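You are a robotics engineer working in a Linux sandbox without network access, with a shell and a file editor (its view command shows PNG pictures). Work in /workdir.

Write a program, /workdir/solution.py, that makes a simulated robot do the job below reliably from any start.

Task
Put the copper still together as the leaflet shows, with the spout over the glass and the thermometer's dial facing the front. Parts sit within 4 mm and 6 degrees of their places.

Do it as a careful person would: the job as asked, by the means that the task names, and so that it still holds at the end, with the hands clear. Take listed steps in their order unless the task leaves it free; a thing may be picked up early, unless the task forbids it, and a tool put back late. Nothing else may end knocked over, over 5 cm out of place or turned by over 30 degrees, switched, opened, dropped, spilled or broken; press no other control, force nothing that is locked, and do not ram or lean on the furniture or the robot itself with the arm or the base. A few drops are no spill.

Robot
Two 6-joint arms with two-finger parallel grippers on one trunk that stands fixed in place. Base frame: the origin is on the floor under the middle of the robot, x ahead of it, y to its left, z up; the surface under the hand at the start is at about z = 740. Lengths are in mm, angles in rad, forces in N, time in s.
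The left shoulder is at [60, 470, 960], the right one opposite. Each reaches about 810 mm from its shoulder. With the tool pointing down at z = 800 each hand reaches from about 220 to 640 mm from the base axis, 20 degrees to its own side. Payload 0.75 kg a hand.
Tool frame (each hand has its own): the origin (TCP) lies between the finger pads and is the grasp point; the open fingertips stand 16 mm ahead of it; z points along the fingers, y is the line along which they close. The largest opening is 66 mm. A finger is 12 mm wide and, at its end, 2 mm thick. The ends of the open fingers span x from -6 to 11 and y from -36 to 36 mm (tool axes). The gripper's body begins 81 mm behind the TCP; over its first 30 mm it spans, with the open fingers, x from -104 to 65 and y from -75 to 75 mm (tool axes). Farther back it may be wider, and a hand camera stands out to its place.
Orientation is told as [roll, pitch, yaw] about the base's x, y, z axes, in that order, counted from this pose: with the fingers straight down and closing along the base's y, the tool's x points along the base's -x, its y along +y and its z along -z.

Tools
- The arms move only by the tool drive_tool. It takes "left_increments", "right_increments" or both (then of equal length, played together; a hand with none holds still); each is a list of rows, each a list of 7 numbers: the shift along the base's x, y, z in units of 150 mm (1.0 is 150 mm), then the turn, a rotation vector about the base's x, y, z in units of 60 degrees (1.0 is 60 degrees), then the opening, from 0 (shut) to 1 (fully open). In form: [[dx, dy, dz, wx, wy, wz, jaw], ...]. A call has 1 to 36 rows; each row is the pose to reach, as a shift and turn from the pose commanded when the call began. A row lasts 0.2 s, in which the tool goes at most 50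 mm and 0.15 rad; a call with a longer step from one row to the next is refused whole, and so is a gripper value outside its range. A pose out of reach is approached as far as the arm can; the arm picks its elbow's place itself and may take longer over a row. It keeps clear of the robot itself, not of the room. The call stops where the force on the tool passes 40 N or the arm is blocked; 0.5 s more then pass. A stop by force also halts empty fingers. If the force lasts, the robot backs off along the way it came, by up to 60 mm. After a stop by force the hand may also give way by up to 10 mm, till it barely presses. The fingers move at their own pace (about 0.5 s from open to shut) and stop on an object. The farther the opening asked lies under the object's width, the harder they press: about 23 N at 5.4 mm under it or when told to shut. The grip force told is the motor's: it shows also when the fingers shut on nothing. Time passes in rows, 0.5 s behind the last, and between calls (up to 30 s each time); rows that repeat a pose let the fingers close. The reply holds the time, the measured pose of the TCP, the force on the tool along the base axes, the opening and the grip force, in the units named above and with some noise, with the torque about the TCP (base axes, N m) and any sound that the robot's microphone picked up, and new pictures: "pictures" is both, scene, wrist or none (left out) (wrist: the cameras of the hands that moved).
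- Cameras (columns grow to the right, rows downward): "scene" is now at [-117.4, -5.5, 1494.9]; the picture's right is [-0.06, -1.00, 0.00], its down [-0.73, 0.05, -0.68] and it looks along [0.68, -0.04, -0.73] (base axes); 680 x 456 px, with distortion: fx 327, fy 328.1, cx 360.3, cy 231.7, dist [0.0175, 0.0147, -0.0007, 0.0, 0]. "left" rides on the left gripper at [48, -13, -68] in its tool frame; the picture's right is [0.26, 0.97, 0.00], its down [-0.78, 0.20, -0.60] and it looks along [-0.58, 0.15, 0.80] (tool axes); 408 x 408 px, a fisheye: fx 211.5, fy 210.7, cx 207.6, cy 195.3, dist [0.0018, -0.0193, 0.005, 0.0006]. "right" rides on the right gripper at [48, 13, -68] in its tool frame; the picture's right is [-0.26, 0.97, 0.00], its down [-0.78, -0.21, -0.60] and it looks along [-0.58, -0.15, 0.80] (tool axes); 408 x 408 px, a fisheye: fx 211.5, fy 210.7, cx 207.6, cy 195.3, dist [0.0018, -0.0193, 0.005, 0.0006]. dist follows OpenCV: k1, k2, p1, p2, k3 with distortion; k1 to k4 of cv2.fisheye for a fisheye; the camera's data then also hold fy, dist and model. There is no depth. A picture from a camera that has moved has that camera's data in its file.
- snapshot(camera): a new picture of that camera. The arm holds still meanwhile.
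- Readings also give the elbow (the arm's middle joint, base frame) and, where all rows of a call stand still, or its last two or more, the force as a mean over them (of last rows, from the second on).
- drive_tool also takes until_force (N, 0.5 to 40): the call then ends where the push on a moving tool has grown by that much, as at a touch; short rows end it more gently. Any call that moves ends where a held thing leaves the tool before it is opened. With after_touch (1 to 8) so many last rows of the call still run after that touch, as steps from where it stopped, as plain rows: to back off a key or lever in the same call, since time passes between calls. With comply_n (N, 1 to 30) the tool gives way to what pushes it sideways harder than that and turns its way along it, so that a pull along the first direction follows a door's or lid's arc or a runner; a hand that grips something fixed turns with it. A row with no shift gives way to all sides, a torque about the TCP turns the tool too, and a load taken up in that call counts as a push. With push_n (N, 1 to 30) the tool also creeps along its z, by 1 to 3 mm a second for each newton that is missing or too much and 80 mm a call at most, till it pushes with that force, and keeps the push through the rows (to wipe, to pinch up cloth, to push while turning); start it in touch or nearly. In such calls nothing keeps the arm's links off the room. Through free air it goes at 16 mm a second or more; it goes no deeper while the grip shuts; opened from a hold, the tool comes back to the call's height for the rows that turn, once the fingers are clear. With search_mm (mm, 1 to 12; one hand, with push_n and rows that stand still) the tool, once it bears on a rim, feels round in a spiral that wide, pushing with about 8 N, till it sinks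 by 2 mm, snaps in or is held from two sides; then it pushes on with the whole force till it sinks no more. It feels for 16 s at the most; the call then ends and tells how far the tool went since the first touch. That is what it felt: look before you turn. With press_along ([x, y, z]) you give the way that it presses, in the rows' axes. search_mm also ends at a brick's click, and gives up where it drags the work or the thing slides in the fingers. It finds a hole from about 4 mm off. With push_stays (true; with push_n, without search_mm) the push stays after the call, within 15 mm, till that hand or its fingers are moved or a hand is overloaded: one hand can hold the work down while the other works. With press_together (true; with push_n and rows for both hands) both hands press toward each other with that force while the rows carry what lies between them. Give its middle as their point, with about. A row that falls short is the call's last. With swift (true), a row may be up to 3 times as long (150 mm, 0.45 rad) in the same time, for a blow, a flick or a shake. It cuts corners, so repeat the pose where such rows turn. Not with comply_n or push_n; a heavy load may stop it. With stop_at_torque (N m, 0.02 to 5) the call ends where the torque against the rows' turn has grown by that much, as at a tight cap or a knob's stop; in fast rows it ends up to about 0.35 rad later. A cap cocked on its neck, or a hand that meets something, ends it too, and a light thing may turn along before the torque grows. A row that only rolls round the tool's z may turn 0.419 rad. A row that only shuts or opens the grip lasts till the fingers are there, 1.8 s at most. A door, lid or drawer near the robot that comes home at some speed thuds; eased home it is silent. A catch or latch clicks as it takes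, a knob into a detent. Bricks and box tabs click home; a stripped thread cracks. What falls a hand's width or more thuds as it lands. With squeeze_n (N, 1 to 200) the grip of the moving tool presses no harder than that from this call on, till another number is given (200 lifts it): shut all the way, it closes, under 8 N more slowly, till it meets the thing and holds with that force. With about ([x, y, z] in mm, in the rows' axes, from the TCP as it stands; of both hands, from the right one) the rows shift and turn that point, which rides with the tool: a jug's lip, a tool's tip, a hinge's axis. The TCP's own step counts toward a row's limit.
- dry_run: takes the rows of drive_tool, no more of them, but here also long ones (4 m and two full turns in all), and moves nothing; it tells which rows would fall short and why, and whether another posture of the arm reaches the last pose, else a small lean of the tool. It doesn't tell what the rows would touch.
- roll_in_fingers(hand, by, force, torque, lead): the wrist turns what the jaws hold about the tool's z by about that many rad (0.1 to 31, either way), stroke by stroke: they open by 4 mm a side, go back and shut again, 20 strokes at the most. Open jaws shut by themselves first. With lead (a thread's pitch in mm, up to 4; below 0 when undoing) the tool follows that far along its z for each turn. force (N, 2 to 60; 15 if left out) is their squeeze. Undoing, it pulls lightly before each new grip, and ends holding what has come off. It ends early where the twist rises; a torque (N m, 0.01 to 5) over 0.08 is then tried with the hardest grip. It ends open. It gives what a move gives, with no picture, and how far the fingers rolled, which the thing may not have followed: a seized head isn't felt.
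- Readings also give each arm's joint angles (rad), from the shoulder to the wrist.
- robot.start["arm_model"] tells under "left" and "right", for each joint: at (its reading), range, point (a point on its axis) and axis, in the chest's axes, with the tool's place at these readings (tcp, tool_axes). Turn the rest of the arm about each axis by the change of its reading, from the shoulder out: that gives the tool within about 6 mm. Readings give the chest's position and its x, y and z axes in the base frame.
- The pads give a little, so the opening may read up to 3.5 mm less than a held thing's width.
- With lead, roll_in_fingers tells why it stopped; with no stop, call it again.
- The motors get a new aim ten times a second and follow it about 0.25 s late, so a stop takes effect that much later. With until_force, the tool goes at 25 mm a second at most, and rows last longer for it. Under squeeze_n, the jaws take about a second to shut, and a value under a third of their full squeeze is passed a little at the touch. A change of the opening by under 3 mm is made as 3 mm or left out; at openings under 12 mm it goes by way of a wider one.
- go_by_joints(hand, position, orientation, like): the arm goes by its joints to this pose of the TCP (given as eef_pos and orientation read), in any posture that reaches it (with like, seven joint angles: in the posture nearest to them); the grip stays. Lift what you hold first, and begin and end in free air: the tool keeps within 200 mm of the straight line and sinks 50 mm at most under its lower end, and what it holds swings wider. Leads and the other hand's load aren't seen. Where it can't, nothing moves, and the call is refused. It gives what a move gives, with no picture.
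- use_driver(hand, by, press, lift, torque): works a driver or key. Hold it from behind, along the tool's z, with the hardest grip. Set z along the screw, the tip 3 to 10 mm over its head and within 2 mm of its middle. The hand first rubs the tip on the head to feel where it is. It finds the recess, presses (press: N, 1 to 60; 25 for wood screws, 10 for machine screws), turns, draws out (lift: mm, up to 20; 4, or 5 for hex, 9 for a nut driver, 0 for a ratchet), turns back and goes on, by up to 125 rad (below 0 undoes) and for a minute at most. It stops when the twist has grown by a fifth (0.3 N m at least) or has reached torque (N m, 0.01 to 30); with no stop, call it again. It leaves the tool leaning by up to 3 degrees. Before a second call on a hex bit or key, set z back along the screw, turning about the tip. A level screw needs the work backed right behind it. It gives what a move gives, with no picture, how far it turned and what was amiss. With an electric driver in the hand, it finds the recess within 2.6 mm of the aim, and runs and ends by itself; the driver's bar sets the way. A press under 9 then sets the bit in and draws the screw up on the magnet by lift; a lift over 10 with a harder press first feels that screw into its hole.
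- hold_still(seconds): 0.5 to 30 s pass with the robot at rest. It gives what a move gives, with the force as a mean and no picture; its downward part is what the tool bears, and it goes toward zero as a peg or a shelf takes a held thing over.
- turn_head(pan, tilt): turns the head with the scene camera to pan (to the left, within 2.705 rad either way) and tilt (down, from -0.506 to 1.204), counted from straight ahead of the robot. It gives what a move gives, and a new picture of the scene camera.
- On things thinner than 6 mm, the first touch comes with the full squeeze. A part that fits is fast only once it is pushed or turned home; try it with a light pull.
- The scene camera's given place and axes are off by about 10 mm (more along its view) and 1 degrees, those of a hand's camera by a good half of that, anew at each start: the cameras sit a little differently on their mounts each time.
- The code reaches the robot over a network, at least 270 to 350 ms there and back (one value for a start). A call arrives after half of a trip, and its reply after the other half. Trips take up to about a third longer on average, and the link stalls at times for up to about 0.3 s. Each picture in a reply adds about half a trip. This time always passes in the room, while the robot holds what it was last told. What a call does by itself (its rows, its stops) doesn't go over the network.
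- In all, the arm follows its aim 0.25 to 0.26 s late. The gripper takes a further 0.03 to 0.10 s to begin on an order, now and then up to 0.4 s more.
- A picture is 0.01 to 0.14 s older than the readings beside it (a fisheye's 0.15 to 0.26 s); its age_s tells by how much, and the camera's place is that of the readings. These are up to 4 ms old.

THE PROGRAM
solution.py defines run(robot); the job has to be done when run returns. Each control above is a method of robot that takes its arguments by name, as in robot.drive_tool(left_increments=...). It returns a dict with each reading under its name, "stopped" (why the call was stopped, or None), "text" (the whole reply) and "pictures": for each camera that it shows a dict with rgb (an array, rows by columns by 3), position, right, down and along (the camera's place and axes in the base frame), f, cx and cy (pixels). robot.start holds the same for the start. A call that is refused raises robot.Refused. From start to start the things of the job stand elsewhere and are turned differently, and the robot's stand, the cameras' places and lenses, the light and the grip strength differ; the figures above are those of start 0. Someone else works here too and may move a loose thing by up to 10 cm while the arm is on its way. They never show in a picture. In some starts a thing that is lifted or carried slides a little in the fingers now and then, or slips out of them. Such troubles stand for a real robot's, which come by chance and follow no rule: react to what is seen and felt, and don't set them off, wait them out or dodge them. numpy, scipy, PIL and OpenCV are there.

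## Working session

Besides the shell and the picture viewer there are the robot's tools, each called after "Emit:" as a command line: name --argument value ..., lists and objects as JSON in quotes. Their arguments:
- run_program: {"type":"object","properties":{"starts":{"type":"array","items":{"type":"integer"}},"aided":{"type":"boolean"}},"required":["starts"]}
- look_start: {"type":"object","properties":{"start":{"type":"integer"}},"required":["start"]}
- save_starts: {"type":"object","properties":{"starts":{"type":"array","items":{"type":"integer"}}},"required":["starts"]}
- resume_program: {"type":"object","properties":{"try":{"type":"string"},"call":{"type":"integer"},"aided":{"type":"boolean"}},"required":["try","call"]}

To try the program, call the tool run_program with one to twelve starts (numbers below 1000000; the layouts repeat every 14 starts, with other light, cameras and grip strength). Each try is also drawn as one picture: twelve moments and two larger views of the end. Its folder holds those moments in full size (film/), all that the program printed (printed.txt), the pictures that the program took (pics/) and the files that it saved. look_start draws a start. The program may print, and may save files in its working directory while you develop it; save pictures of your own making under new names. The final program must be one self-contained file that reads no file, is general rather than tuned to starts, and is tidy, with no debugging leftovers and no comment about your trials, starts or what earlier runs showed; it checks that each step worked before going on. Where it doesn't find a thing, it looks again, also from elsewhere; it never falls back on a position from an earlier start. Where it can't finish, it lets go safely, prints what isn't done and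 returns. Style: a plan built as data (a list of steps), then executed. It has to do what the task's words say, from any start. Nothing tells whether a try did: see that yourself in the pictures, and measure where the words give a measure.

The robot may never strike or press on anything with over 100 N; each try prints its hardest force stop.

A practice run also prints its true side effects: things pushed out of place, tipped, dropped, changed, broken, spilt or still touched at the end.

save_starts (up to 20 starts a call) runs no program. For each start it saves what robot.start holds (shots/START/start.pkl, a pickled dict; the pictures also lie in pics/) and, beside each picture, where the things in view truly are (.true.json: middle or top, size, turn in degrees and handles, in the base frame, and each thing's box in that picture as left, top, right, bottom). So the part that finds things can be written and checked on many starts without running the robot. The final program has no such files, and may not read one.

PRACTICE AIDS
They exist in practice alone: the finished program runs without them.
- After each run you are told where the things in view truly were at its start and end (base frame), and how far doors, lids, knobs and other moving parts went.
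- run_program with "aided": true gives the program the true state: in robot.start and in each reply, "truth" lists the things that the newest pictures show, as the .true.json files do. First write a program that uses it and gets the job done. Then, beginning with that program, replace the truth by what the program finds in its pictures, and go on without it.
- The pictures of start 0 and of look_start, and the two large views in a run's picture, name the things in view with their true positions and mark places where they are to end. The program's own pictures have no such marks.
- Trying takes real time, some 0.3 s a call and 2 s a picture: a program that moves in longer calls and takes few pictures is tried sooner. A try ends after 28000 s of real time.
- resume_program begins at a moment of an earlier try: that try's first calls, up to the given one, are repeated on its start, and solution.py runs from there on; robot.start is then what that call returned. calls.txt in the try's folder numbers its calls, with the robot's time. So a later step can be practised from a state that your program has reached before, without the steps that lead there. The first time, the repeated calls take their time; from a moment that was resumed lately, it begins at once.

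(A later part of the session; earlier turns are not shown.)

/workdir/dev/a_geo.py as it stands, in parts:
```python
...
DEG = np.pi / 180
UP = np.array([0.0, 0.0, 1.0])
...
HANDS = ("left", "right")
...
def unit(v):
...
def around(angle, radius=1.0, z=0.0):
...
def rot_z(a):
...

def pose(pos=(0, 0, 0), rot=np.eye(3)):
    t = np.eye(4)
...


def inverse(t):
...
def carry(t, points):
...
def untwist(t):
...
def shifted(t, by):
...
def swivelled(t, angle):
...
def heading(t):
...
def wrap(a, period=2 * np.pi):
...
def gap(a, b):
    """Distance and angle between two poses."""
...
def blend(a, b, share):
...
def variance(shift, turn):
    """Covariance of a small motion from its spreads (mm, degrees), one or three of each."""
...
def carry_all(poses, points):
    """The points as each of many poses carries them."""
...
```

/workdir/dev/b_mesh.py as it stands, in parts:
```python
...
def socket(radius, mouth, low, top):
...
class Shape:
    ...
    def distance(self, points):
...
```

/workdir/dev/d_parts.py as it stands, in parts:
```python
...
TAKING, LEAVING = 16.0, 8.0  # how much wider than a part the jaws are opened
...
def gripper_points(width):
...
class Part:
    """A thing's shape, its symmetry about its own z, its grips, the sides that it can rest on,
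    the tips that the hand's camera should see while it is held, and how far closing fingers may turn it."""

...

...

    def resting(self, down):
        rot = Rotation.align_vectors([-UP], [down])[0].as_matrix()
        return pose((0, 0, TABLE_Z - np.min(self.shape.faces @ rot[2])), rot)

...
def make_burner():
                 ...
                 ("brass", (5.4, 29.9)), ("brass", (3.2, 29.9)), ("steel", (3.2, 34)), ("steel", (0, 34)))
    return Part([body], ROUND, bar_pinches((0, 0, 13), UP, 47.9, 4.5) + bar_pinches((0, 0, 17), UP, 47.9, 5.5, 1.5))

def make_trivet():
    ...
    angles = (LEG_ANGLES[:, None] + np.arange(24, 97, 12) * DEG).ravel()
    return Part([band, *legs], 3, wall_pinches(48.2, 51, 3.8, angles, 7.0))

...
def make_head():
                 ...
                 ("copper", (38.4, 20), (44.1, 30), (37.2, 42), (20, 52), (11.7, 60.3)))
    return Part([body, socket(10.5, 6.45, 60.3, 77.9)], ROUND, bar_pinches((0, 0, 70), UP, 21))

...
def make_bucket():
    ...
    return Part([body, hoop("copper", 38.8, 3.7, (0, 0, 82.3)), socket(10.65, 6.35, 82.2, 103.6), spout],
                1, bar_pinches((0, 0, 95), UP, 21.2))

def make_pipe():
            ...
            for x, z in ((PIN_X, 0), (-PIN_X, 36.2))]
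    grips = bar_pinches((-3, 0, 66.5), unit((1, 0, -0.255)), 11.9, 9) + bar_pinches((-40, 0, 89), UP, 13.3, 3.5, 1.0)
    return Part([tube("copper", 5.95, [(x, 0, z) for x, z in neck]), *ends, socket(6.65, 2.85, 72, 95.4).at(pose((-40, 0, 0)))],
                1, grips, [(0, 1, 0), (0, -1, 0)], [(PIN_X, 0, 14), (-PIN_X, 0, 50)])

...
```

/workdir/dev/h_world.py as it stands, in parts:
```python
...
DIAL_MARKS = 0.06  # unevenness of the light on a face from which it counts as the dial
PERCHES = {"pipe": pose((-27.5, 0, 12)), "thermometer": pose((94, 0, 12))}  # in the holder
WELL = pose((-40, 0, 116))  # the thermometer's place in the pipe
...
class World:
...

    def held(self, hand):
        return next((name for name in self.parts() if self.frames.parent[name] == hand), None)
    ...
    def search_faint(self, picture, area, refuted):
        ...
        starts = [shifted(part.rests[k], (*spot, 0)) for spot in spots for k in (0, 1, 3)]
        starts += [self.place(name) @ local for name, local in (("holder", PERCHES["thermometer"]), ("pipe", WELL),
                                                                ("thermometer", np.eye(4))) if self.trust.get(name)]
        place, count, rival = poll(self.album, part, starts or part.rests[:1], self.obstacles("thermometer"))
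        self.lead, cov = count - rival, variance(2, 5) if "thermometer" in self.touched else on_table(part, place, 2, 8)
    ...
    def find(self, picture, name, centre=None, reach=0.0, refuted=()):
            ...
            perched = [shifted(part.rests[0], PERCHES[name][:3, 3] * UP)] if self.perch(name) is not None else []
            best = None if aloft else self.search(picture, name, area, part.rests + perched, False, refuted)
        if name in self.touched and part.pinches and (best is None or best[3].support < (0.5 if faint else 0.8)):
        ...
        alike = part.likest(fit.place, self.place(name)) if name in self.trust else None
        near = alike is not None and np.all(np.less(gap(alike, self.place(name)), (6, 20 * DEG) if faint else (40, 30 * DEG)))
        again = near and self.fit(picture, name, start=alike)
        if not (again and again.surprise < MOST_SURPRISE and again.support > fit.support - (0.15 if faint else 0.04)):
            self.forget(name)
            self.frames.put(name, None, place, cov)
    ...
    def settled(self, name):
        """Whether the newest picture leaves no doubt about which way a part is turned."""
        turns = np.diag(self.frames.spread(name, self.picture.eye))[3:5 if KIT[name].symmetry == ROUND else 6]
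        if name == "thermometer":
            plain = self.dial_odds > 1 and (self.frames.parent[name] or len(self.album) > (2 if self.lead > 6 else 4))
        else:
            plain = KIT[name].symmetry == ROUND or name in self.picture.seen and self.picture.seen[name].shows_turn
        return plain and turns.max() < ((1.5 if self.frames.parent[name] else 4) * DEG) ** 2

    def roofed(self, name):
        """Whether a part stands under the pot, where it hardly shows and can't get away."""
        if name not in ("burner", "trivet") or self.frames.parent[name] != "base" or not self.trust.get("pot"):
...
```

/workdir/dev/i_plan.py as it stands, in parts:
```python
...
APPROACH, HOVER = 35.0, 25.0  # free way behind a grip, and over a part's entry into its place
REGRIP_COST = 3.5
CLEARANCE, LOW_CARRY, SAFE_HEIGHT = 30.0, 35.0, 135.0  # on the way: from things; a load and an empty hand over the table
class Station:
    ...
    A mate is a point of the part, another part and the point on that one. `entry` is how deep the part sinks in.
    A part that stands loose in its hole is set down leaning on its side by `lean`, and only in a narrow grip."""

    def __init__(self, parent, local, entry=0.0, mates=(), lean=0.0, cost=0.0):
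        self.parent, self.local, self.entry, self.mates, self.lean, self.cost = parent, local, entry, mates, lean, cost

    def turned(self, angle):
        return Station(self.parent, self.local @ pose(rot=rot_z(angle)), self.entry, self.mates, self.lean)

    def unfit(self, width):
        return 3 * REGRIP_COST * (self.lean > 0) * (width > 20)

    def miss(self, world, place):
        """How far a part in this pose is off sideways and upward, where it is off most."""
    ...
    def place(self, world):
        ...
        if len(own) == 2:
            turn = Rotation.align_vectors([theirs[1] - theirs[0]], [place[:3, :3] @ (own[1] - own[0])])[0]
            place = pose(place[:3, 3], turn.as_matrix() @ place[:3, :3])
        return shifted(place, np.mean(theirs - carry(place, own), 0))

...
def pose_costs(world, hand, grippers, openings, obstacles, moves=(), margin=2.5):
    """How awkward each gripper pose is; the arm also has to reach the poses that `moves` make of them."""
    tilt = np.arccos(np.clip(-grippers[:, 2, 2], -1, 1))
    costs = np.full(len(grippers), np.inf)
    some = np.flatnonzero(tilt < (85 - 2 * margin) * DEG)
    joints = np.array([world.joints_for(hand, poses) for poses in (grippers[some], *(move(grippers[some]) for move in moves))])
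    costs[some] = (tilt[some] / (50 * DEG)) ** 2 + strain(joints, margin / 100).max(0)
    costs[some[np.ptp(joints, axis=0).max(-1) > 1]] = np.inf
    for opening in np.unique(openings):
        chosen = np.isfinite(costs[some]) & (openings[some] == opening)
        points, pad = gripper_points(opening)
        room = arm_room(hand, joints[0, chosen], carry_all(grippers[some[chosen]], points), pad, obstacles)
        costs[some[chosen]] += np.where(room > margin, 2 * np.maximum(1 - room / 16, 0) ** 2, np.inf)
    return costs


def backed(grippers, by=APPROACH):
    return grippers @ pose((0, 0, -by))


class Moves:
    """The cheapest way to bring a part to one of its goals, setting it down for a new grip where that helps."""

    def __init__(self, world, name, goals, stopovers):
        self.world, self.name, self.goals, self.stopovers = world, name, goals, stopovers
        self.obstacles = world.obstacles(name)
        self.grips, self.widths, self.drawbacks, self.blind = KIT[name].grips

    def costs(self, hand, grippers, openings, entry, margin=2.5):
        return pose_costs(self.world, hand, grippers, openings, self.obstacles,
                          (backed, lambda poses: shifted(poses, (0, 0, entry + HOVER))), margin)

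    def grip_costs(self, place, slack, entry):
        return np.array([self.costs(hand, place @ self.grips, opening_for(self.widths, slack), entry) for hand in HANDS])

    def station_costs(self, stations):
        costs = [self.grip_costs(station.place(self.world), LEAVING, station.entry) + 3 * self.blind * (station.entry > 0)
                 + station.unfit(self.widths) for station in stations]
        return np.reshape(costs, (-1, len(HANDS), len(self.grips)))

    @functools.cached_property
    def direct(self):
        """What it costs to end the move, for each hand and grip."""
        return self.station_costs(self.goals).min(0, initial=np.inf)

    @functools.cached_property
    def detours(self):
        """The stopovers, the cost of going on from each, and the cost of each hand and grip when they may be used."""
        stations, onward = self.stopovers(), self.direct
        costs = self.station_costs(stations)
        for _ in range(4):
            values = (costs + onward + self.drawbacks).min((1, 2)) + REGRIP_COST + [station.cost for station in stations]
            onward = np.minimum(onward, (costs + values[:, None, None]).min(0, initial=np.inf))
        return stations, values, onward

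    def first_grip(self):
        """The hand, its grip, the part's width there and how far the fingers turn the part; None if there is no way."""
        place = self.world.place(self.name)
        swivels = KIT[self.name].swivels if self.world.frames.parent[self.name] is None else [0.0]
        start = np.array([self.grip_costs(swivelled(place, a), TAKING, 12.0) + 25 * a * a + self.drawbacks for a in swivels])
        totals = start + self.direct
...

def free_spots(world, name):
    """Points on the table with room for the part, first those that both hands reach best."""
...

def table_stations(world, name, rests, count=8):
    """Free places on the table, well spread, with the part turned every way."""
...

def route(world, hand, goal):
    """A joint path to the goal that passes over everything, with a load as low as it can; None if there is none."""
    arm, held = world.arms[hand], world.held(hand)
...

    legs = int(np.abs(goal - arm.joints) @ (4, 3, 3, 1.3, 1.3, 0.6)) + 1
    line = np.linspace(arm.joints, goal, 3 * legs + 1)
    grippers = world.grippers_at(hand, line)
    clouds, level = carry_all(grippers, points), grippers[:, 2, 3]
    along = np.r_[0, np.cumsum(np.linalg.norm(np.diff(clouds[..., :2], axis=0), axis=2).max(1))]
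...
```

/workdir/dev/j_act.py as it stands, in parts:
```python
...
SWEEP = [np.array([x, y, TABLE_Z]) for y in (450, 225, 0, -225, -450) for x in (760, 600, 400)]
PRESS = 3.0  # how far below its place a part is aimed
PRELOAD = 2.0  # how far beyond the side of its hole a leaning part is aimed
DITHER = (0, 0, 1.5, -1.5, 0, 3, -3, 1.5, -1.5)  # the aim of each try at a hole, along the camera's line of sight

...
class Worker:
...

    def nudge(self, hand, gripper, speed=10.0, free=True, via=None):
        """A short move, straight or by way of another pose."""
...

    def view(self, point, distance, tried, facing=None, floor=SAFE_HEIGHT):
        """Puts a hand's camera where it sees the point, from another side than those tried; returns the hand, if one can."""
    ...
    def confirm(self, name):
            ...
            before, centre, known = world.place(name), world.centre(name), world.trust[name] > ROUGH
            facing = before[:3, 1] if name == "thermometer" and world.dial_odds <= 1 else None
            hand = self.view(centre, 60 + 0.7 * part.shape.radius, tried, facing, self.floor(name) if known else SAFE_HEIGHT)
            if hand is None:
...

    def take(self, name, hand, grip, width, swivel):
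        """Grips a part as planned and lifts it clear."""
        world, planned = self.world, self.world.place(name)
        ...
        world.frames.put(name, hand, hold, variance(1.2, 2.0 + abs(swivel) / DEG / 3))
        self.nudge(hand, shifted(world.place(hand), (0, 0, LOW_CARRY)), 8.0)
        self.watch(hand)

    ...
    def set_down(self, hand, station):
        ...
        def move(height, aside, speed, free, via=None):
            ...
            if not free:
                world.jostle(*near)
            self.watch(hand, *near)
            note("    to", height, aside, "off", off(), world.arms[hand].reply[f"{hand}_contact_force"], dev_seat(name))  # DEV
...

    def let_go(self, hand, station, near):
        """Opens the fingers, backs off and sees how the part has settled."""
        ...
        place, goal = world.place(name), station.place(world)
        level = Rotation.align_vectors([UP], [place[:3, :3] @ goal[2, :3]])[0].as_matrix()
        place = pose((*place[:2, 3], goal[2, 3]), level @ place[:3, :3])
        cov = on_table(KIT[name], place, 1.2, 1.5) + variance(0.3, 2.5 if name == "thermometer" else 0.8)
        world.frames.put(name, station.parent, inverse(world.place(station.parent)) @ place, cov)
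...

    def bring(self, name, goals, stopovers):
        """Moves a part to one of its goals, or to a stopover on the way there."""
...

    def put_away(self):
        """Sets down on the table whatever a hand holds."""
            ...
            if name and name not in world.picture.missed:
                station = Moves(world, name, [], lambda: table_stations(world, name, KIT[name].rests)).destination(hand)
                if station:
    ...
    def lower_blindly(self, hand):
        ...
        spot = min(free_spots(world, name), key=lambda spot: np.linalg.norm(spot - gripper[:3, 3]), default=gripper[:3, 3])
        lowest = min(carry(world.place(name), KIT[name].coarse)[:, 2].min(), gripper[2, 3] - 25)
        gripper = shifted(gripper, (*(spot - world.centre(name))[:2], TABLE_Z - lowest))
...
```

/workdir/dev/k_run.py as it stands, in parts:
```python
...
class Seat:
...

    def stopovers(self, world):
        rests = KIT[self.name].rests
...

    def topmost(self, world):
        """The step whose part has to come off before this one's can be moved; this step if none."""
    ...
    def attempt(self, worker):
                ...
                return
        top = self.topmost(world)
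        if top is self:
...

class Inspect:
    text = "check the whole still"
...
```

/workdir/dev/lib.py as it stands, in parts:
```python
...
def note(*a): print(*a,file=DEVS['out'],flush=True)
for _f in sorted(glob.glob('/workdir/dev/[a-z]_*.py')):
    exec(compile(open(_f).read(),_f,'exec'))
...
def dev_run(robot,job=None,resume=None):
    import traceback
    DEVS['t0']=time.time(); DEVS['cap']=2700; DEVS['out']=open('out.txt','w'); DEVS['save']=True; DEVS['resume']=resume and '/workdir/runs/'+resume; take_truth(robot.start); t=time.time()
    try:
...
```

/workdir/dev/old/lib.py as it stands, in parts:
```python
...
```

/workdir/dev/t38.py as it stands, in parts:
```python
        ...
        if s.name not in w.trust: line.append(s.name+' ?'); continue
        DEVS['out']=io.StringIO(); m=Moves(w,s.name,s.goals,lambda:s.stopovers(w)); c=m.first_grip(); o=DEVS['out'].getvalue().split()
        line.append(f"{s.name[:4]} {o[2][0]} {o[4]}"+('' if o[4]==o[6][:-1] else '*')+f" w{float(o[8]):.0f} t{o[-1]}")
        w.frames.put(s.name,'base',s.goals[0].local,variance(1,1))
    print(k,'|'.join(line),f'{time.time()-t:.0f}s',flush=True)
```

```bash
cd /workdir/dev && cat ed.py && cat > /tmp/e1.py <<'EOF'
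import sys; sys.path.insert(0,'/workdir/dev')
from ed import *
# geometry
sub('a_geo.py','''def pose(pos=''','''def turn_onto(a, b):
    """The least turn that takes the direction `a` to `b`."""
    return Rotation.align_vectors([b], [a])[0].as_matrix()


def pose(pos=''')
# parts
sub('d_parts.py','''    def resting(self, down):
        rot = Rotation.align_vectors([-UP], [down])[0].as_matrix()
''','''    def resting(self, down):
        rot = turn_onto(down, -UP)
''')
sub('d_parts.py','''its grips, the sides that it can rest on,
    the tips''','''its grips, the other sides that it can rest on,
    the tips''')
sub('d_parts.py','''    return Part([body], ROUND, bar_pinches((0, 0, 13), UP, 47.9, 4.5) + bar_pinches((0, 0, 17), UP, 47.9, 5.5, 1.5))''',
'''    grips = bar_pinches((0, 0, 13), UP, 47.9, 4.5) + bar_pinches((0, 0, 17), UP, 47.9, 5.5, 1.5)
    return Part([body], ROUND, grips + bar_pinches((0, 0, 31), UP, 9.5, 2.0, 5.0), [(1, 0, 0)])''')
sub('d_parts.py','''[body, socket(10.5, 6.45, 60.3, 77.9)], ROUND, bar_pinches((0, 0, 70), UP, 21))''','''[body, socket(10.5, 6.45, 60.3, 77.9)], ROUND, bar_pinches((0, 0, 70), UP, 21), [(0.76, 0, -0.65)])''')
# world
sub('h_world.py','"thermometer": pose((94, 0, 12))}','"thermometer": pose((94, 0, 46.5))}')
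sub('h_world.py','''        starts += [self.place(name) @ local for name, local in (("holder", PERCHES["thermometer"]), ("pipe", WELL),
                                                                ("thermometer", np.eye(4))) if self.trust.get(name)]
''','''        hosts = {"holder": PERCHES["thermometer"], "thermometer": np.eye(4)} | ({"pipe": WELL} if "thermometer" in self.touched else {})
        starts += [self.place(name) @ local for name, local in hosts.items() if self.trust.get(name)]
''')
sub('h_world.py','''            best = None if aloft else self.search(picture, name, area, part.rests + perched, False, refuted)''',
'''            rests = part.rests if name in self.touched else part.rests[:1]
            best = None if aloft else self.search(picture, name, area, rests + perched, False, refuted)''')
sub('h_world.py','''        near = alike is not None and np.all(np.less(gap(alike, self.place(name)), (6, 20 * DEG) if faint else (40, 30 * DEG)))
        again = near and self.fit(picture, name, start=alike)
        if not (again and again.surprise < MOST_SURPRISE and again.support > fit.support - (0.15 if faint else 0.04)):
''','''        near = alike is not None and np.all(np.less(gap(alike, self.place(name)), (6, 20 * DEG) if faint else (40, 30 * DEG)))
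        again = self.fit(picture, name, start=alike) if near else not fit.shows_turn and picture.seen.get(name)
        if not (again and again.surprise < MOST_SURPRISE and again.support > fit.support - (0.15 if faint or not near else 0.04)):
''')
between('h_world.py','''        turns = np.diag(self.frames.spread(name, self.picture.eye))''','''    def roofed''','''        turns = np.diag(self.frames.spread(name, self.picture.eye))[3:5 if KIT[name].symmetry == ROUND else 6]
        if name == "thermometer":
            plain = self.dial_odds > 1 and (self.frames.parent[name] or len(self.album) > (2 if self.lead > 6 else 4))
            turns = turns[2:] if self.frames.parent[name] else turns
        else:
            plain = KIT[name].symmetry == ROUND or name in self.picture.seen and self.picture.seen[name].shows_turn
        return plain and turns.max() < ((1.5 if self.frames.parent[name] else 4) * DEG) ** 2

''')
# planning
sub('i_plan.py','''            turn = Rotation.align_vectors([theirs[1] - theirs[0]], [place[:3, :3] @ (own[1] - own[0])])[0]
            place = pose(place[:3, 3], turn.as_matrix() @ place[:3, :3])
''','''            place = pose(place[:3, 3], turn_onto(place[:3, :3] @ (own[1] - own[0]), theirs[1] - theirs[0]) @ place[:3, :3])
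''')
sub('i_plan.py','''    A part that stands loose in its hole is set down leaning on its side by `lean`, and only in a narrow grip."""''',
'''    A part that stands loose in its hole is set down leaning on its side by `lean`, and best in a narrow grip."""''')
sub('i_plan.py','''    def turned(self, angle):
        return Station(self.parent, self.local @ pose(rot=rot_z(angle)), self.entry, self.mates, self.lean)

    def unfit(self, width):
        return 3 * REGRIP_COST * (self.lean > 0) * (width > 20)
''','''    def turned(self, angle, cost=0.0):
        return Station(self.parent, self.local @ pose(rot=rot_z(angle)), self.entry, self.mates, self.lean, cost)

    def drawback(self, width):
        return self.cost + REGRIP_COST * (self.lean > 0) * (width > 20)
''')
between('i_plan.py','''    tilt = np.arccos(np.clip(-grippers[:, 2, 2], -1, 1))''','''def backed''','''    tilt = np.arccos(np.clip(-grippers[:, 2, 2], -1, 1))
    costs, least = np.full(len(grippers), np.inf), margin - 2
    some = np.flatnonzero(tilt < (85 - 2 * margin) * DEG)
    joints = np.array([world.joints_for(hand, poses) for poses in (grippers[some], *(move(grippers[some]) for move in moves))])
    costs[some] = (tilt[some] / (50 * DEG)) ** 2 + strain(joints, least / 100).max(0)
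    costs[some] += TIGHT_COST * np.isinf(strain(joints, margin / 100)).max(0)
    costs[some[np.ptp(joints, axis=0).max(-1) > 1]] = np.inf
    for opening in np.unique(openings):
        chosen = np.isfinite(costs[some]) & (openings[some] == opening)
        points, pad = gripper_points(opening)
        room = arm_room(hand, joints[0, chosen], carry_all(grippers[some[chosen]], points), pad, obstacles)
        costs[some[chosen]] += np.where(room > least, 2 * np.maximum(1 - room / 16, 0) ** 2 + TIGHT_COST * (room < margin), np.inf)
    return costs


''')
sub('i_plan.py','REGRIP_COST = 3.5','REGRIP_COST, TIGHT_COST = 3.5, 6.0')
between('i_plan.py','''class Moves:''','''def free_spots''','''class Moves:
    """The cheapest way to bring a part to one of its goals, setting it down for a new grip where that helps."""

    def __init__(self, world, name, goals=(), stopovers=list):
        self.world, self.name, self.goals, self.stopovers = world, name, list(goals), stopovers
        self.obstacles = world.obstacles(name)
        self.grips, self.widths, self.drawbacks, self.blind = KIT[name].grips

    def costs(self, hand, grippers, openings, entry, margin=2.5):
        return pose_costs(self.world, hand, grippers, openings, self.obstacles,
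                          (backed, lambda poses: shifted(poses, (0, 0, entry + HOVER))), margin)

    def grip_costs(self, place, slack, entry):
        return np.array([self.costs(hand, place @ self.grips, opening_for(self.widths, slack), entry) for hand in HANDS])

    def station_costs(self, stations):
        costs = [self.grip_costs(station.place(self.world), LEAVING, station.entry) + 3 * self.blind * (station.entry > 0)
                 + station.drawback(self.widths) for station in stations]
        return np.reshape(costs, (-1, len(HANDS), len(self.grips)))

    @functools.cached_property
    def direct(self):
        """What it costs to end the move, for each hand and grip."""
        return self.station_costs(self.goals).min(0, initial=np.inf)

    @functools.cached_property
    def detours(self):
        """The stopovers, the cost of going on from each, and the cost of each hand and grip when they may be used."""
        stations, onward = self.stopovers(), self.direct
        costs = self.station_costs(stations)
        for _ in range(4):
            values = (costs + onward + self.drawbacks).min((1, 2)) + REGRIP_COST
            onward = np.minimum(onward, (costs + values[:, None, None]).min(0, initial=np.inf))
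        return stations, values, onward

    def start_costs(self):
        """The turns that the closing fingers may give the part, and for each what it costs to take it by each hand and grip."""
        swivels = KIT[self.name].swivels if self.world.frames.parent[self.name] is None else [0.0]
        place = self.world.place(self.name)
        return swivels, np.array([self.grip_costs(swivelled(place, a), TAKING, 12.0) + 25 * a * a + self.drawbacks for a in swivels])

    def first_grip(self):
        """The hand, its grip, the part's width there and how far the fingers turn the part; None if there is no way."""
        swivels, start = self.start_costs()
        totals = start + self.direct
        if totals.min() > start.min() + REGRIP_COST:
            totals = start + self.detours[2]
        swivel, hand, index = np.unravel_index(np.argmin(totals), totals.shape)
        note(f"  plan {self.name}: {HANDS[hand]} cost {totals.min():.1f} (direct {(start + self.direct).min():.1f}) width {self.widths[index]} swivel {swivels[swivel] / DEG:.0f} tilt {np.arccos(-(self.world.place(self.name) @ self.grips[index])[2, 2]) / DEG:.0f}")  # DEV
        return (HANDS[hand], self.grips[index], self.widths[index], swivels[swivel]) if np.isfinite(totals.min()) else None

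    def blocker(self):
        """A part on the table whose removal would give room for a grip."""
        world = self.world
        for other in sorted(world.parts(), key=lambda other: np.linalg.norm(world.centre(other) - world.centre(self.name))):
            if other != self.name and KIT[other].pinches and world.frames.parent[other] is None:
                trial = Moves(world, self.name, self.goals, self.stopovers)
                trial.obstacles = [thing for thing in self.obstacles if thing[0] is not KIT[other].shape]
                if np.isfinite(trial.start_costs()[1]).sum() > np.isfinite(self.start_costs()[1]).sum() and trial.first_grip():
                    return other
        return None

    def twist(self, goal):
        """The grip that turns the part best toward the goal without lifting it, and the stations that it passes."""
        place = self.world.place(self.name)
        turn = wrap(heading(place) - heading(goal.place(self.world)))
        turns = np.linspace(turn, 0, int(abs(turn) / (14 * DEG)) + 2)
        stations = [goal.turned(angle) for angle in turns]
        costs = np.maximum.accumulate([self.grip_costs(station.place(self.world), TAKING, -HOVER) for station in stations])
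        totals = (costs + self.drawbacks + goal.drawback(self.widths) + (REGRIP_COST * (turns != 0) + 8 * np.abs(turns))[:, None, None])[1:]
        last, hand, index = np.unravel_index(np.argmin(totals), totals.shape)
        note(f"  plan twist {self.name}: {HANDS[hand]} cost {totals.min():.1f} width {self.widths[index]} from {turn / DEG:.0f} to {turns[last + 1] / DEG:.0f}")  # DEV
        return ((HANDS[hand], self.grips[index], self.widths[index], 0.0), stations[:last + 2]) if np.isfinite(totals.min()) else None

    def destination(self, hand):
        """Where to take the part, now that the hand holds it; None if this grip fits nowhere."""
        grip, opening = self.world.frames.between(hand, self.name), opening_for([self.world.arms[hand].width], LEAVING)

        def costs(stations):
            return np.array([self.costs(hand, (station.place(self.world) @ grip)[None], opening, station.entry, 1.5)[0]
                             + station.drawback(self.world.arms[hand].width) for station in stations])

        stations, totals = self.goals, costs(self.goals)
        if totals.min(initial=np.inf) > REGRIP_COST + 1.5:
            extra, values, _ = self.detours
            stations, totals = stations + extra, np.r_[totals, costs(extra) + np.minimum(values, 50)]
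        return stations[np.argmin(totals)] if np.isfinite(totals.min(initial=np.inf)) else None


''')
between('i_plan.py','''def table_stations''','''def route''','''def table_stations(world, name, shun=None, count=8):
    """Free places on the table, well spread and far from the part `shun`, with the part lying and turned every way that it can."""
    part, chosen, stations = KIT[name], [], []
    for spot in free_spots(world, name):
        if len(chosen) < count and all(np.linalg.norm(spot - other) > 90 for other in chosen):
            if shun is None or np.linalg.norm(spot - world.centre(shun)) > 260:
                chosen.append(spot)
    rests, down = {"pipe": part.rests[1:], "thermometer": part.rests[1:2]}.get(name, part.rests), -world.place(name)[2, :3]
    if name not in PERCHES and world.frames.parent[name] is None and all(abs(rest[2, 2] + down[2]) > 0.2 for rest in rests):
        rests = [*rests, part.resting(down)]
    for spot, rest in itertools.product(chosen, rests):
        for turn in part.turns(rest, 30):
            place = pose(rot=rot_z(turn)) @ rest
            stations.append(Station(None, shifted(place, (*(spot - carry(place, part.shape.centre))[:2], 0)), cost=3.0 * (rest is not rests[0])))
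    return stations


def drawn_in(world, hand, grippers, stretch=590.0):
    """Joint angles for these poses, each drawn in till the wrist is within `stretch` of the shoulder."""
    before, behind, _ = world.calibration(hand)
    tools = inverse(before) @ grippers @ inverse(behind)
    wrist = tools[..., :3, 3] - WRIST_TO_TCP * tools[..., :3, 2] - SHOULDER[hand]
    excess = np.linalg.norm(wrist[..., :2], axis=-1) - np.sqrt(np.maximum(stretch ** 2 - wrist[..., 2] ** 2, 0))
    grippers = grippers.copy()
    grippers[..., :2, 3] -= unit(wrist[..., :2]) * np.maximum(excess, 0)[..., None]
    return world.joints_for(hand, grippers)


''')
sub('i_plan.py','''    """A joint path to the goal that passes over everything, with a load as low as it can; None if there is none."""''','''    """A joint path to the goal that passes over everything, with a load level and as low as it can; None if there is none."""''')
sub('i_plan.py','''@ (4, 3, 3, 1.3, 1.3, 0.6)) + 1
    line = np.linspace(arm.joints, goal, 3 * legs + 1)
    grippers = world.grippers_at(hand, line)
''','''@ (4, 3, 3, 1.3, 1.3, 1.5 if held else 0.6)) + 1
    line = np.linspace(arm.joints, goal, 3 * legs + 1)
    grippers = world.grippers_at(hand, line)
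    for gripper, up in zip(grippers if held else (), np.linspace(*grippers[[0, -1], 2, :3], len(line))):
        gripper[:3, :3] = turn_onto(gripper[:3, :3] @ up, UP) @ gripper[:3, :3]
''')
EOF
python3 /tmp/e1.py && python3 -c "import lib"
```

```text
def sub(f,a,b,n=1):
    s=open(f).read(); assert s.count(a)>=1,(f,a); open(f,'w').write(s.replace(a,b) if n==0 else s.replace(a,b,n))
def between(f,a,b,new):
    s=open(f).read(); i=s.index(a); j=s.index(b,i) if b else len(s); open(f,'w').write(s[:i]+new+s[j:])
```

```bash
cd /workdir/dev && grep -n "SUPPORT\b.*=\|SUPPORT, " f_track.py | head -3; cat > /tmp/e2.py <<'EOF'
import sys; sys.path.insert(0,'/workdir/dev')
from ed import *
between('j_act.py','''    def nudge(self''','''    def view(self''','''    def glide(self, hand, grippers, speed, free):
        """Goes through these poses, or as near as the arm can."""
        joints = self.world.arms[hand].joints
        path = joints + np.cumsum(wrap(np.diff([joints, *drawn_in(self.world, hand, np.array(grippers), 603.0)], axis=0)), 0)
        self.follow(hand, np.clip(path, JOINT_LOW - 0.04, JOINT_HIGH + 0.04), speed, free)

    def nudge(self, hand, gripper, speed=10.0, free=True, via=None):
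        """A short move, straight or by way of another pose."""
        here = self.world.place(hand) if via is None else via
        count = int(np.max(np.divide(gap(here, gripper), (30, 0.2)))) + 1
        self.glide(hand, [blend(here, gripper, k / count) for k in range(via is None, count + 1)], speed, free)

''')
sub('j_act.py','''    def take(self, name, hand, grip, width, swivel):
        """Grips a part as planned and lifts it clear."""''','''    def take(self, name, hand, grip, width, swivel):
        """Grips a part as planned."""''')
between('j_act.py','''        self.nudge(hand, shifted(world.place(hand), (0, 0, LOW_CARRY)), 8.0)
''','''    def let_go''','''
    def lift(self, hand):
        """Raises the held part till it hangs clear, however it swings in the fingers."""
        world, name = self.world, self.world.held(hand)
        start = world.lowest(name)
        for _ in range(4):
            self.nudge(hand, shifted(world.place(hand), LOW_CARRY * UP), 8.0)
            self.watch(hand)
            if world.lowest(name) > start + LOW_CARRY / 2:
                break

    def watch(self, hand, *near):
        """Looks at the held part and at the things that it is to meet, and makes sure that they are there."""
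        world, name = self.world, self.world.held(hand)
        seen = world.look(hand, name, *near)
        note("    held", name, untwist(world.frames.between(name, hand)) / (1, 1, 1, DEG, DEG, DEG), f"width {world.arms[hand].width:.1f}") if DEVS["verbose"] else 0  # DEV
        if name in world.picture.missed:
            raise Hitch(f"the {name} doesn't show in the fingers")
        if near and (not seen.keys() & near or world.picture.missed & (set(near) - {"trivet"})):
            world.doubt(*near)
            raise Hitch(f"the place for the {name} doesn't show")

    def holding(self, hand, station, height, aside=0.0):
        """The gripper's pose that has the held part that high over its place."""
        return shifted(station.place(self.world), height * UP + aside) @ self.world.frames.between(hand, self.world.held(hand))

    def steer(self, hand, station, height, aside, speed, free, via=None):
        """Moves the held part to that height over its place and looks; tells how far it is off sideways, and how high."""
        world, name, gripper = self.world, self.world.held(hand), self.holding(hand, station, height, aside)
        if gap(world.place(hand), gripper)[1] > 25 * DEG or not within_reach(world, hand, gripper):
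            raise Hitch(f"the {name} has slid in the fingers")
        self.nudge(hand, gripper, speed, free, via)
        if not free:
            world.jostle(*station.near)
        self.watch(hand, *station.near)
        note("    to", height, aside, "off", (world.place(name) - station.place(world))[:3, 3], world.arms[hand].reply[f"{hand}_contact_force"], dev_seat(name))  # DEV
        return station.miss(world, shifted(world.place(name), -aside))

    def set_down(self, hand, station):
        """Lowers the held part into its place, tries again a little aside where it catches, and lets go."""
        world, name, entry = self.world, self.world.held(hand), station.entry
        note("  to", station.parent, station.local[:3, 3], round(heading(station.local) / DEG))  # DEV
        self.reach(hand, self.holding(hand, station, entry + HOVER))
        self.watch(hand, *station.near)
        sight = unit((world.place(name) - world.place(f"{hand} camera"))[:3, 3] * (1, 1, 0))
        for attempt, aside in enumerate(np.outer(DITHER, sight)):
            for _ in range(5):
                askew = gap(world.place(name), station.place(world))[1] > 6 * DEG
                sideways, high = self.steer(hand, station, entry + (HOVER if askew else 6), aside, 10.0, True)
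                if sideways < 2.5 and abs(high - entry - 6) < 4:
                    break
            via = self.holding(hand, station, entry + 2, aside)
            if entry > 8:
                sideways, high = self.steer(hand, station, entry - 6, aside, 4.0, False, via)
                via = self.holding(hand, station, entry - 6, aside + station.preload(world))
            for press in (station.press, 2.5 * PRESS) if entry <= 8 or high < entry - 2.5 else ():
                sideways, high = self.steer(hand, station, -press, aside + station.preload(world), 4.0, False, via)
                if high < max(2.0 + 0.3 * attempt, entry / 2 * (press > station.press)):
                    return self.let_go(hand, station)
                if high > entry - 2.5 and sideways > 1.5:
                    break
                via = None
            self.nudge(hand, shifted(world.place(hand), (0, 0, entry + 6 - high)), 5.0)
        world.doubt(*station.near)
        raise Hitch(f"the {name} doesn't go into its place")

''')
sub('j_act.py','def let_go(self, hand, station, near):','def let_go(self, hand, station):')
sub('j_act.py','''        level = Rotation.align_vectors([UP], [place[:3, :3] @ goal[2, :3]])[0].as_matrix()
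        place = pose((*place[:2, 3], goal[2, 3]), level @ place[:3, :3])
''','''        place = pose((*place[:2, 3], goal[2, 3]), turn_onto(place[:3, :3] @ goal[2, :3], UP) @ place[:3, :3])
''')
sub('j_act.py','''        world.jostle(*near)
        if name not in world.look(hand, name, *near):''','''        world.jostle(*station.near)
        if name not in world.look(hand, name, *station.near):''')
between('j_act.py','''    def bring(self''','''    def put_away''','''    def turn_in_place(self, name, goal):
        """Turns a part that stands loose in its hole toward the goal, and stands it up."""
        world, plan = self.world, Moves(self.world, name).twist(goal)
        if plan is None:
            world.doubt(name)
            raise Hitch(f"no hand can turn the {name}")
        (hand, *choice), stations = plan
        self.take(name, hand, *choice)
        self.watch(hand, *goal.near)
        self.glide(hand, [self.holding(hand, station, 2.0) for station in stations], 10.0, False)
        self.watch(hand, *goal.near)
        for height, aside in ((3.0, 0.0), (-goal.press, stations[-1].preload(world))):
            self.steer(hand, stations[-1], height, aside, 4.0, False)
        self.let_go(hand, stations[-1])

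    def bring(self, name, goals, stopovers=list):
        """Moves a part to one of its goals or to a stopover on the way there, or else moves away what hinders that."""
        world = self.world
        moves, hand = Moves(world, name, goals, stopovers), world.frames.parent[name]
        if hand not in HANDS:
            choice = moves.first_grip()
            if choice is None:
                blocker = moves.blocker()
                if blocker:
                    return self.bring(blocker, table_stations(world, blocker, name))
                world.doubt(name)
                raise Hitch(f"no hand can move the {name}")
            hand = choice[0]
            self.take(name, *choice)
            self.lift(hand)
        station = moves.destination(hand)
        if station is None:
            world.doubt(name)
            raise Hitch(f"the {name} can't be set down in this grip")
        self.set_down(hand, station)

''')
sub('j_act.py','Moves(world, name, [], lambda: table_stations(world, name, KIT[name].rests)).destination(hand)','Moves(world, name, table_stations(world, name)).destination(hand)')
sub('j_act.py','lowest = min(carry(world.place(name), KIT[name].coarse)[:, 2].min(), gripper[2, 3] - 25)','lowest = min(world.lowest(name), gripper[2, 3] - 25)')
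sub('j_act.py','''PRESS = 3.0  # how far below its place a part is aimed
PRELOAD = 2.0  # how far beyond the side of its hole a leaning part is aimed
''','')
sub('j_act.py','''            facing = before[:3, 1] if name == "thermometer" and world.dial_odds <= 1 else None
''','''            facing = None
            if name == "thermometer" and (world.dial_odds <= 1 or world.frames.parent[name]):
                facing = before[:3, int(world.dial_odds <= 1 or len(tried) % 2)]
''')
sub('h_world.py','''    def held(self, hand):''','''    def lowest(self, name):
        return carry(self.place(name), KIT[name].coarse)[:, 2].min()

    def held(self, hand):''')
sub('i_plan.py','''REGRIP_COST, TIGHT''','''PRESS = 3.0  # how far below its place a part is aimed
PRELOAD = 2.0  # how far beyond the side of its hole a leaning part is aimed
REGRIP_COST, TIGHT''')
sub('i_plan.py','''self.lean, self.cost = parent, local, entry, mates, lean, cost
''','''self.lean, self.cost = parent, local, entry, mates, lean, cost
        self.near = [other for other in (parent, *(other for _, other, _ in mates)) if other]
        self.press = 2 * PRESS if lean else PRESS
''')
sub('i_plan.py','''    def miss(self, world''','''    def preload(self, world):
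        return PRELOAD * (self.lean > 0) * self.place(world)[:3, 0] * (1, 1, 0)

    def miss(self, world''')
sub('i_plan.py','''def route(world''','''def within_reach(world, hand, gripper):
    joints = np.clip(world.joints_for(hand, gripper), JOINT_LOW - 0.04, JOINT_HIGH + 0.04)
    return np.all(np.less(gap(world.grippers_at(hand, joints), gripper), (3, 3 * DEG)))


def route(world''')
between('k_run.py','''    def stopovers(self''','''    def topmost''','')
between('k_run.py','''        top = self.topmost(world)''','''class Inspect''','''        top, goal = self.topmost(world), self.goals[0]
        if top is not self:
            worker.bring(top.name, table_stations(world, top.name))
        elif goal.lean and world.frames.parent[self.name] not in HANDS and max(goal.miss(world, world.place(self.name))) < MOST_OFF + 2:
            worker.turn_in_place(self.name, goal)
        else:
            turned = [goal.turned(a, REGRIP_COST + abs(a)) for a in np.arange(-150, 181, 30) * DEG if goal.lean and a]
            worker.bring(self.name, self.goals + turned, lambda: table_stations(world, self.name))


''')
sub('t38.py','''m=Moves(w,s.name,s.goals,lambda:s.stopovers(w)); c=m.first_grip(); o=DEVS['out'].getvalue().split()''','''g=s.goals[0]; m=Moves(w,s.name,s.goals+[g.turned(a,REGRIP_COST+abs(a)) for a in np.arange(-150,181,30)*DEG if g.lean and a],lambda:table_stations(w,s.name)); c=m.first_grip(); o=DEVS['out'].getvalue().split()
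        if c is None: line.append('BLOCKER '+str(m.blocker()))''')
EOF
python3 /tmp/e2.py && (python3 t38.py 0 1 2 3 4 5 6 > /tmp/a.txt & python3 t38.py 7 8 9 10 11 12 13 > /tmp/b.txt; wait; cat /tmp/a.txt /tmp/b.txt)
```

```text
7:POOR_SUPPORT, GOOD_SUPPORT, FIRM_SUPPORT, MOST_SURPRISE = 0.22, 0.33, 0.45, 5.0
0 burn l 3.6 w48 t48|triv l 5.3* w4 t32|pot l 1.3 w53 t40|head l 1.8 w21 t40|glas r 0.1 w39 t8|buck r 0.0 w21 t0|pipe r 1.3 w13 t16|ther r 14.5 w11 t46 33s
1 burn l 0.7 w48 t0|triv l 0.8 w4 t32|pot l 0.0 w53 t0|head l 0.0 w21 t0|glas r 2.8 w7 t32|buck r 1.1 w21 t32|pipe r 1.5 w12 t34|ther r 5.3 w33 t40 22s
2 burn l 1.4 w48 t24|triv l 0.0 w4 t0|pot l 0.2 w53 t16|head l 0.8 w21 t32|glas r 2.5 w39 t24|buck r 0.2 w21 t16|pipe r 0.9 w12 t34|ther r 5.5 w11 t24 22s
3 burn l 1.4 w48 t16|triv l 0.2 w4 t16|pot l 0.5 w53 t24|head l 1.0 w21 t32|glas r 1.4 w39 t40|buck r 1.3 w21 t40|pipe r 12.5* w13 t56|ther r 6.8 w11 t2 32s
4 burn l 8.9 w10 t48|triv l 0.8 w4 t24|pot l 1.2 w53 t32|head l 1.3 w21 t40|glas r 0.0 w39 t0|buck r 0.1 w21 t8|pipe r 4.8 w12 t41|ther r 13.0* w33 t20 33s
5 burn l 0.9 w48 t8|triv l 0.1 w4 t8|pot l 0.2 w53 t16|head l 0.4 w21 t16|glas r 3.2 w7 t32|buck r 0.3 w21 t16|pipe r 1.8 w13 t32|ther r 3.0 w11 t32 21s
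6 burn l 0.7 w48 t0|triv l 0.2 w4 t16|pot l 0.0 w53 t0|head l 0.1 w21 t8|glas r 4.4 w7 t40|buck r 0.8 w21 t32|pipe r 1.5 w13 t24|ther r 10.2 w11 t42 26s
7 burn l 1.6 w48 t24|triv l 0.5 w4 t24|pot l 0.8 w53 t32|head l 1.2 w21 t32|glas r 0.0 w39 t0|buck r 0.0 w21 t0|pipe r 1.7 w12 t38|ther r 7.0 w33 t24 28s
8 burn l 0.7 w48 t0|triv l 0.2 w4 t16|pot l 0.0 w53 t0|head l 0.1 w21 t8|glas r 2.6 w7 t24|buck r 0.5 w21 t24|pipe r 0.9 w12 t34|ther r 2.3 w11 t40 19s
9 burn l 1.7 w48 t24|triv l 0.1 w4 t8|pot l 0.5 w53 t24|head l 0.7 w21 t24|glas r 0.0 w39 t0|buck r 0.1 w21 t8|pipe r 3.0 w12 t38|ther r 8.0 w33 t32 24s
10 burn l 0.7 w48 t0|triv l 0.0 w4 t0|pot l 0.1 w53 t8|head l 0.2 w21 t16|glas r 3.9 w7 t40|buck r 1.0 w21 t32|pipe r 1.5 w13 t24|ther r 12.1 w33 t24 24s
11 burn l 0.7 w48 t0|triv l 0.5 w4 t24|pot l 0.1 w53 t8|head l 0.2 w21 t16|glas r 0.0 w39 t0|buck r 1.0 w21 t32|pipe r 1.0 w12 t34|ther r 0.9 w11 t30 19s
12 burn l 0.9 w48 t8|triv l 0.0 w4 t0|pot l 0.1 w53 t8|head l 0.2 w21 t16|glas r 0.0 w39 t0|buck r 0.8 w21 t32|pipe r 1.2 w13 t16|ther r 21.8* w33 t36 26s
13 burn r 2.5 w48 t40|triv l 0.1 w4 t8|pot l 0.0 w53 t0|head l 0.1 w21 t8|glas r 0.0 w39 t0|buck r 0.1 w21 t8|pipe r 1.7 w13 t24|ther r 0.8 w11 t24 20s
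```

```bash
cd /workdir/dev && cat > /tmp/e3.py <<'EOF'
import sys; sys.path.insert(0,'/workdir/dev')
from ed import *
sub('i_plan.py','''cost=3.0 * (rest is not rests[0])))
''','''cost=2.0 * (rest[2, 2] < 0.9)))
    if name == "pipe" and world.trust.get("holder") == SURE:
        stations.append(Station("holder", PERCHES[name], 12))
''')
EOF
python3 /tmp/e3.py; cat > t41.py <<'EOF'
# tipped parts: is there a plan?
from t38 import *
import io
DOWNS=dict(pot=[(0,1,0.03),(0.8,0.6,0.1)],head=[(0.8,0,0.6),(0.76,0,-0.65)],bucket=[(0,1,-.03),(0.5,0.87,0),(-1,0,0)],glass=[(1,0,-0.1)],burner=[(0.6,0,0.8),(1,0,0)],trivet=[(0,-0.95,-0.29),(0,0,1)],pipe=[(0,1,0),(0,-1,0)])
rng=np.random.default_rng(int(sys.argv[1]))
for name in sys.argv[3:]:
  for down in DOWNS[name]:
    res=[]; t=time.time()
    for trial in range(int(sys.argv[2])):
        k=rng.integers(14); w=world(k); step=next(s for s in PLAN[1:-1] if s.name==name); src=w.centre(name)
        for s in PLAN[1:PLAN.index(step)]: w.frames.put(s.name,'base',s.goals[0].local,variance(1,1))
        rest=KIT[name].resting(unit(down))
        for _ in range(200):
            p=src+(step.goals[0].place(w)[:3,3]-src)*rng.random()+rng.normal(0,50,3); P=pose(rot=rot_z(rng.random()*6.283))@rest
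            P=shifted(P,(*(p-carry(P,KIT[name].shape.centre))[:2],0))
            if min(sh.distance(carry(inverse(pl),carry(P,KIT[name].coarse))).min() for sh,pl in w.obstacles(name))>2 and P[0,3]>260: break
        w.frames.put(name,None,P,variance(1,1)); DEVS['out']=io.StringIO()
        m=Moves(w,name,step.goals,lambda:table_stations(w,name)); c=m.first_grip(); o=DEVS['out'].getvalue().split()
        res.append(o[4] if c else 'NOGRIP' if np.isinf(m.start_costs()[1].min()) else 'NOWAY')
    print(name,down,' '.join(res),f'{time.time()-t:.0f}s',flush=True)
EOF
(python3 t41.py 1 8 pot head glass > /tmp/a.txt 2>&1 & python3 t41.py 2 8 bucket burner trivet pipe > /tmp/b.txt 2>&1; wait; cat /tmp/a.txt /tmp/b.txt)
```

```text
pot (0, 1, 0.03) 1.9 2.7 9.6 NOGRIP 1.9 1.7 2.1 1.8 8s
pot (0.8, 0.6, 0.1) 1.9 3.2 2.0 5.2 7.9 1.9 1.9 2.1 11s
head (0.8, 0, 0.6) NOGRIP 3.8 3.8 3.8 3.8 10.3 10.3 NOGRIP 37s
head (0.76, 0, -0.65) 0.5 0.5 2.3 0.9 0.5 0.5 0.6 0.5 16s
glass (1, 0, -0.1) 12.4 7.4 1.9 1.6 12.4 3.5 12.2 10.0 98s
bucket (0, 1, -0.03) NOGRIP 5.5 NOGRIP NOGRIP NOGRIP 2.1 1.6 3.1 11s
bucket (0.5, 0.87, 0) 6.1 NOGRIP NOGRIP 2.2 5.4 5.1 6.5 1.7 38s
bucket (-1, 0, 0) 2.1 5.4 2.1 NOGRIP 5.9 3.3 2.1 NOGRIP 20s
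burner (0.6, 0, 0.8) 11.8 13.8 11.7 10.9 18.5 12.1 11.1 11.8 240s
burner (1, 0, 0) 12.6 10.7 2.7 2.9 9.7 10.9 10.3 5.2 120s
trivet (0, -0.95, -0.29) 1.2 1.2 1.2 NOGRIP 1.6 NOGRIP NOGRIP NOGRIP 2s
trivet (0, 0, 1) NOGRIP NOGRIP NOGRIP NOGRIP NOGRIP NOGRIP NOGRIP NOGRIP 2s
pipe (0, 1, 0) NOGRIP NOGRIP 15.9 5.6 11.5 NOGRIP 8.1 13.0 59s
pipe (0, -1, 0) NOWAY NOWAY 14.3 35.1 NOGRIP NOWAY 16.9 29.0 83s
```

```bash
cd /workdir/dev && cat > /tmp/e4.py <<'EOF'
import sys; sys.path.insert(0,'/workdir/dev')
from ed import *
sub('d_parts.py','''    return Part([band, *legs], 3, wall_pinches(48.2, 51, 3.8, angles, 7.0))''','''    grips = wall_pinches(48.2, 51, 3.8, angles, 7.0) + wall_pinches(48.2, 47, 3.8, angles, 4.0, 2.0)
    grips += [grip for a in LEG_ANGLES for grip in pinches(around(a, 53.4, 24), UP, 7.1, around(a + 90 * DEG), 6.0, 4.0)]
    return Part([band, *legs], 3, grips, [(0, -0.95, -0.29)])''')
sub('d_parts.py','''1, bar_pinches((0, 0, 95), UP, 21.2))''','''1, bar_pinches((0, 0, 95), UP, 21.2) + bar_pinches((0, 0, 101), UP, 21.2, 6.0, 4.0))''')
sub('d_parts.py','''    grips = bar_pinches((-3, 0, 66.5), unit((1, 0, -0.255)), 11.9, 9) + bar_pinches((-40, 0, 89), UP, 13.3, 3.5, 1.0)
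''','''    grips = bar_pinches((-3, 0, 66.5), unit((1, 0, -0.255)), 11.9, 9) + bar_pinches((-40, 0, 89), UP, 13.3, 3.5, 1.0)
    grips += pinches((-3, 0, 66.5), (0, 1, 0), 11.9, (0.25, 0, 0.97), 3.5, 3.0) + pinches((-40, 0, 89), UP, 13.3, (1, 0, 0), 0.5, 3.0)
''')
EOF
python3 /tmp/e4.py; (python3 t41.py 2 8 bucket trivet > /tmp/a.txt 2>&1 & python3 t41.py 2 8 pipe > /tmp/b.txt 2>&1; wait; cat /tmp/a.txt /tmp/b.txt)
cat > job2.py <<'EOF'
import lib
from lib import *
def job(robot):
    lib.run(robot); wk=DEVS['worker']; w=wk.world; DEVS['final']=True; [s.done(wk) for s in PLAN]; DEVS['final']=False
    step=PLAN[-2]
    if w.frames.parent.get('thermometer')!='base' or not PLAN[-3].done(wk): return
    g=step.goals[0]
    for k,(lean,pre) in enumerate([(3,2),(0.01,0),(3,3.5),(0.01,2),(3,2),(0.01,0),(5,2),(3,0)]):
        lib.PRELOAD=pre; goal=Station(g.parent,g.local,g.entry,g.mates,lean*DEG).turned((k%3-1)*20*DEG)
        try:
            wk.turn_in_place('thermometer',goal); a=offs(w); w.doubt('thermometer'); ok=wk.confirm('thermometer')
            note('EXP',lean,pre,'goal yaw',(k%3-1)*20,dev_seat('thermometer'),'est',a,ok and offs(w))
            if not ok: wk.account('thermometer')
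        except Hitch as h: note('HITCH',h); break
def offs(w):
    T=inverse(w.place('pipe')@WELL)@w.place('thermometer'); return f"{T[:3,3]} {np.hypot(*T[:2,3]):.1f} yaw {heading(w.frames.between('thermometer','base'))/DEG:.1f}"
EOF
cat > ../solution.py <<'EOF'
import sys
sys.path.insert(0,'/workdir/dev')
import lib,job2
def run(robot):
    lib.dev_run(robot,job=job2.job)
EOF
python3 -c "import job2"; sed -i "s/DEVS\['cap'\]=2700/DEVS['cap']=3000/" lib.py
```

```text
bucket (0, 1, -0.03) NOGRIP 5.5 8.0 7.0 10.9 2.1 1.6 3.1 42s
bucket (0.5, 0.87, 0) 6.1 NOGRIP NOGRIP 2.2 5.4 5.1 6.5 1.7 78s
bucket (-1, 0, 0) 2.1 5.4 2.1 NOGRIP 5.9 3.3 2.1 10.5 60s
trivet (0, -0.95, -0.29) 12.6 1.1 1.4 10.2 1.1 12.7 9.3 1.1 36s
trivet (0, 0, 1) 16.5 24.3 24.0 16.6 24.0 16.1 17.1 24.7 111s
pipe (0, 1, 0) NOGRIP NOGRIP 19.1 NOGRIP 19.8 NOGRIP 17.1 5.0 58s
pipe (0, -1, 0) 6.9 13.6 NOGRIP 29.6 NOWAY NOGRIP 5.1 13.1 84s
```

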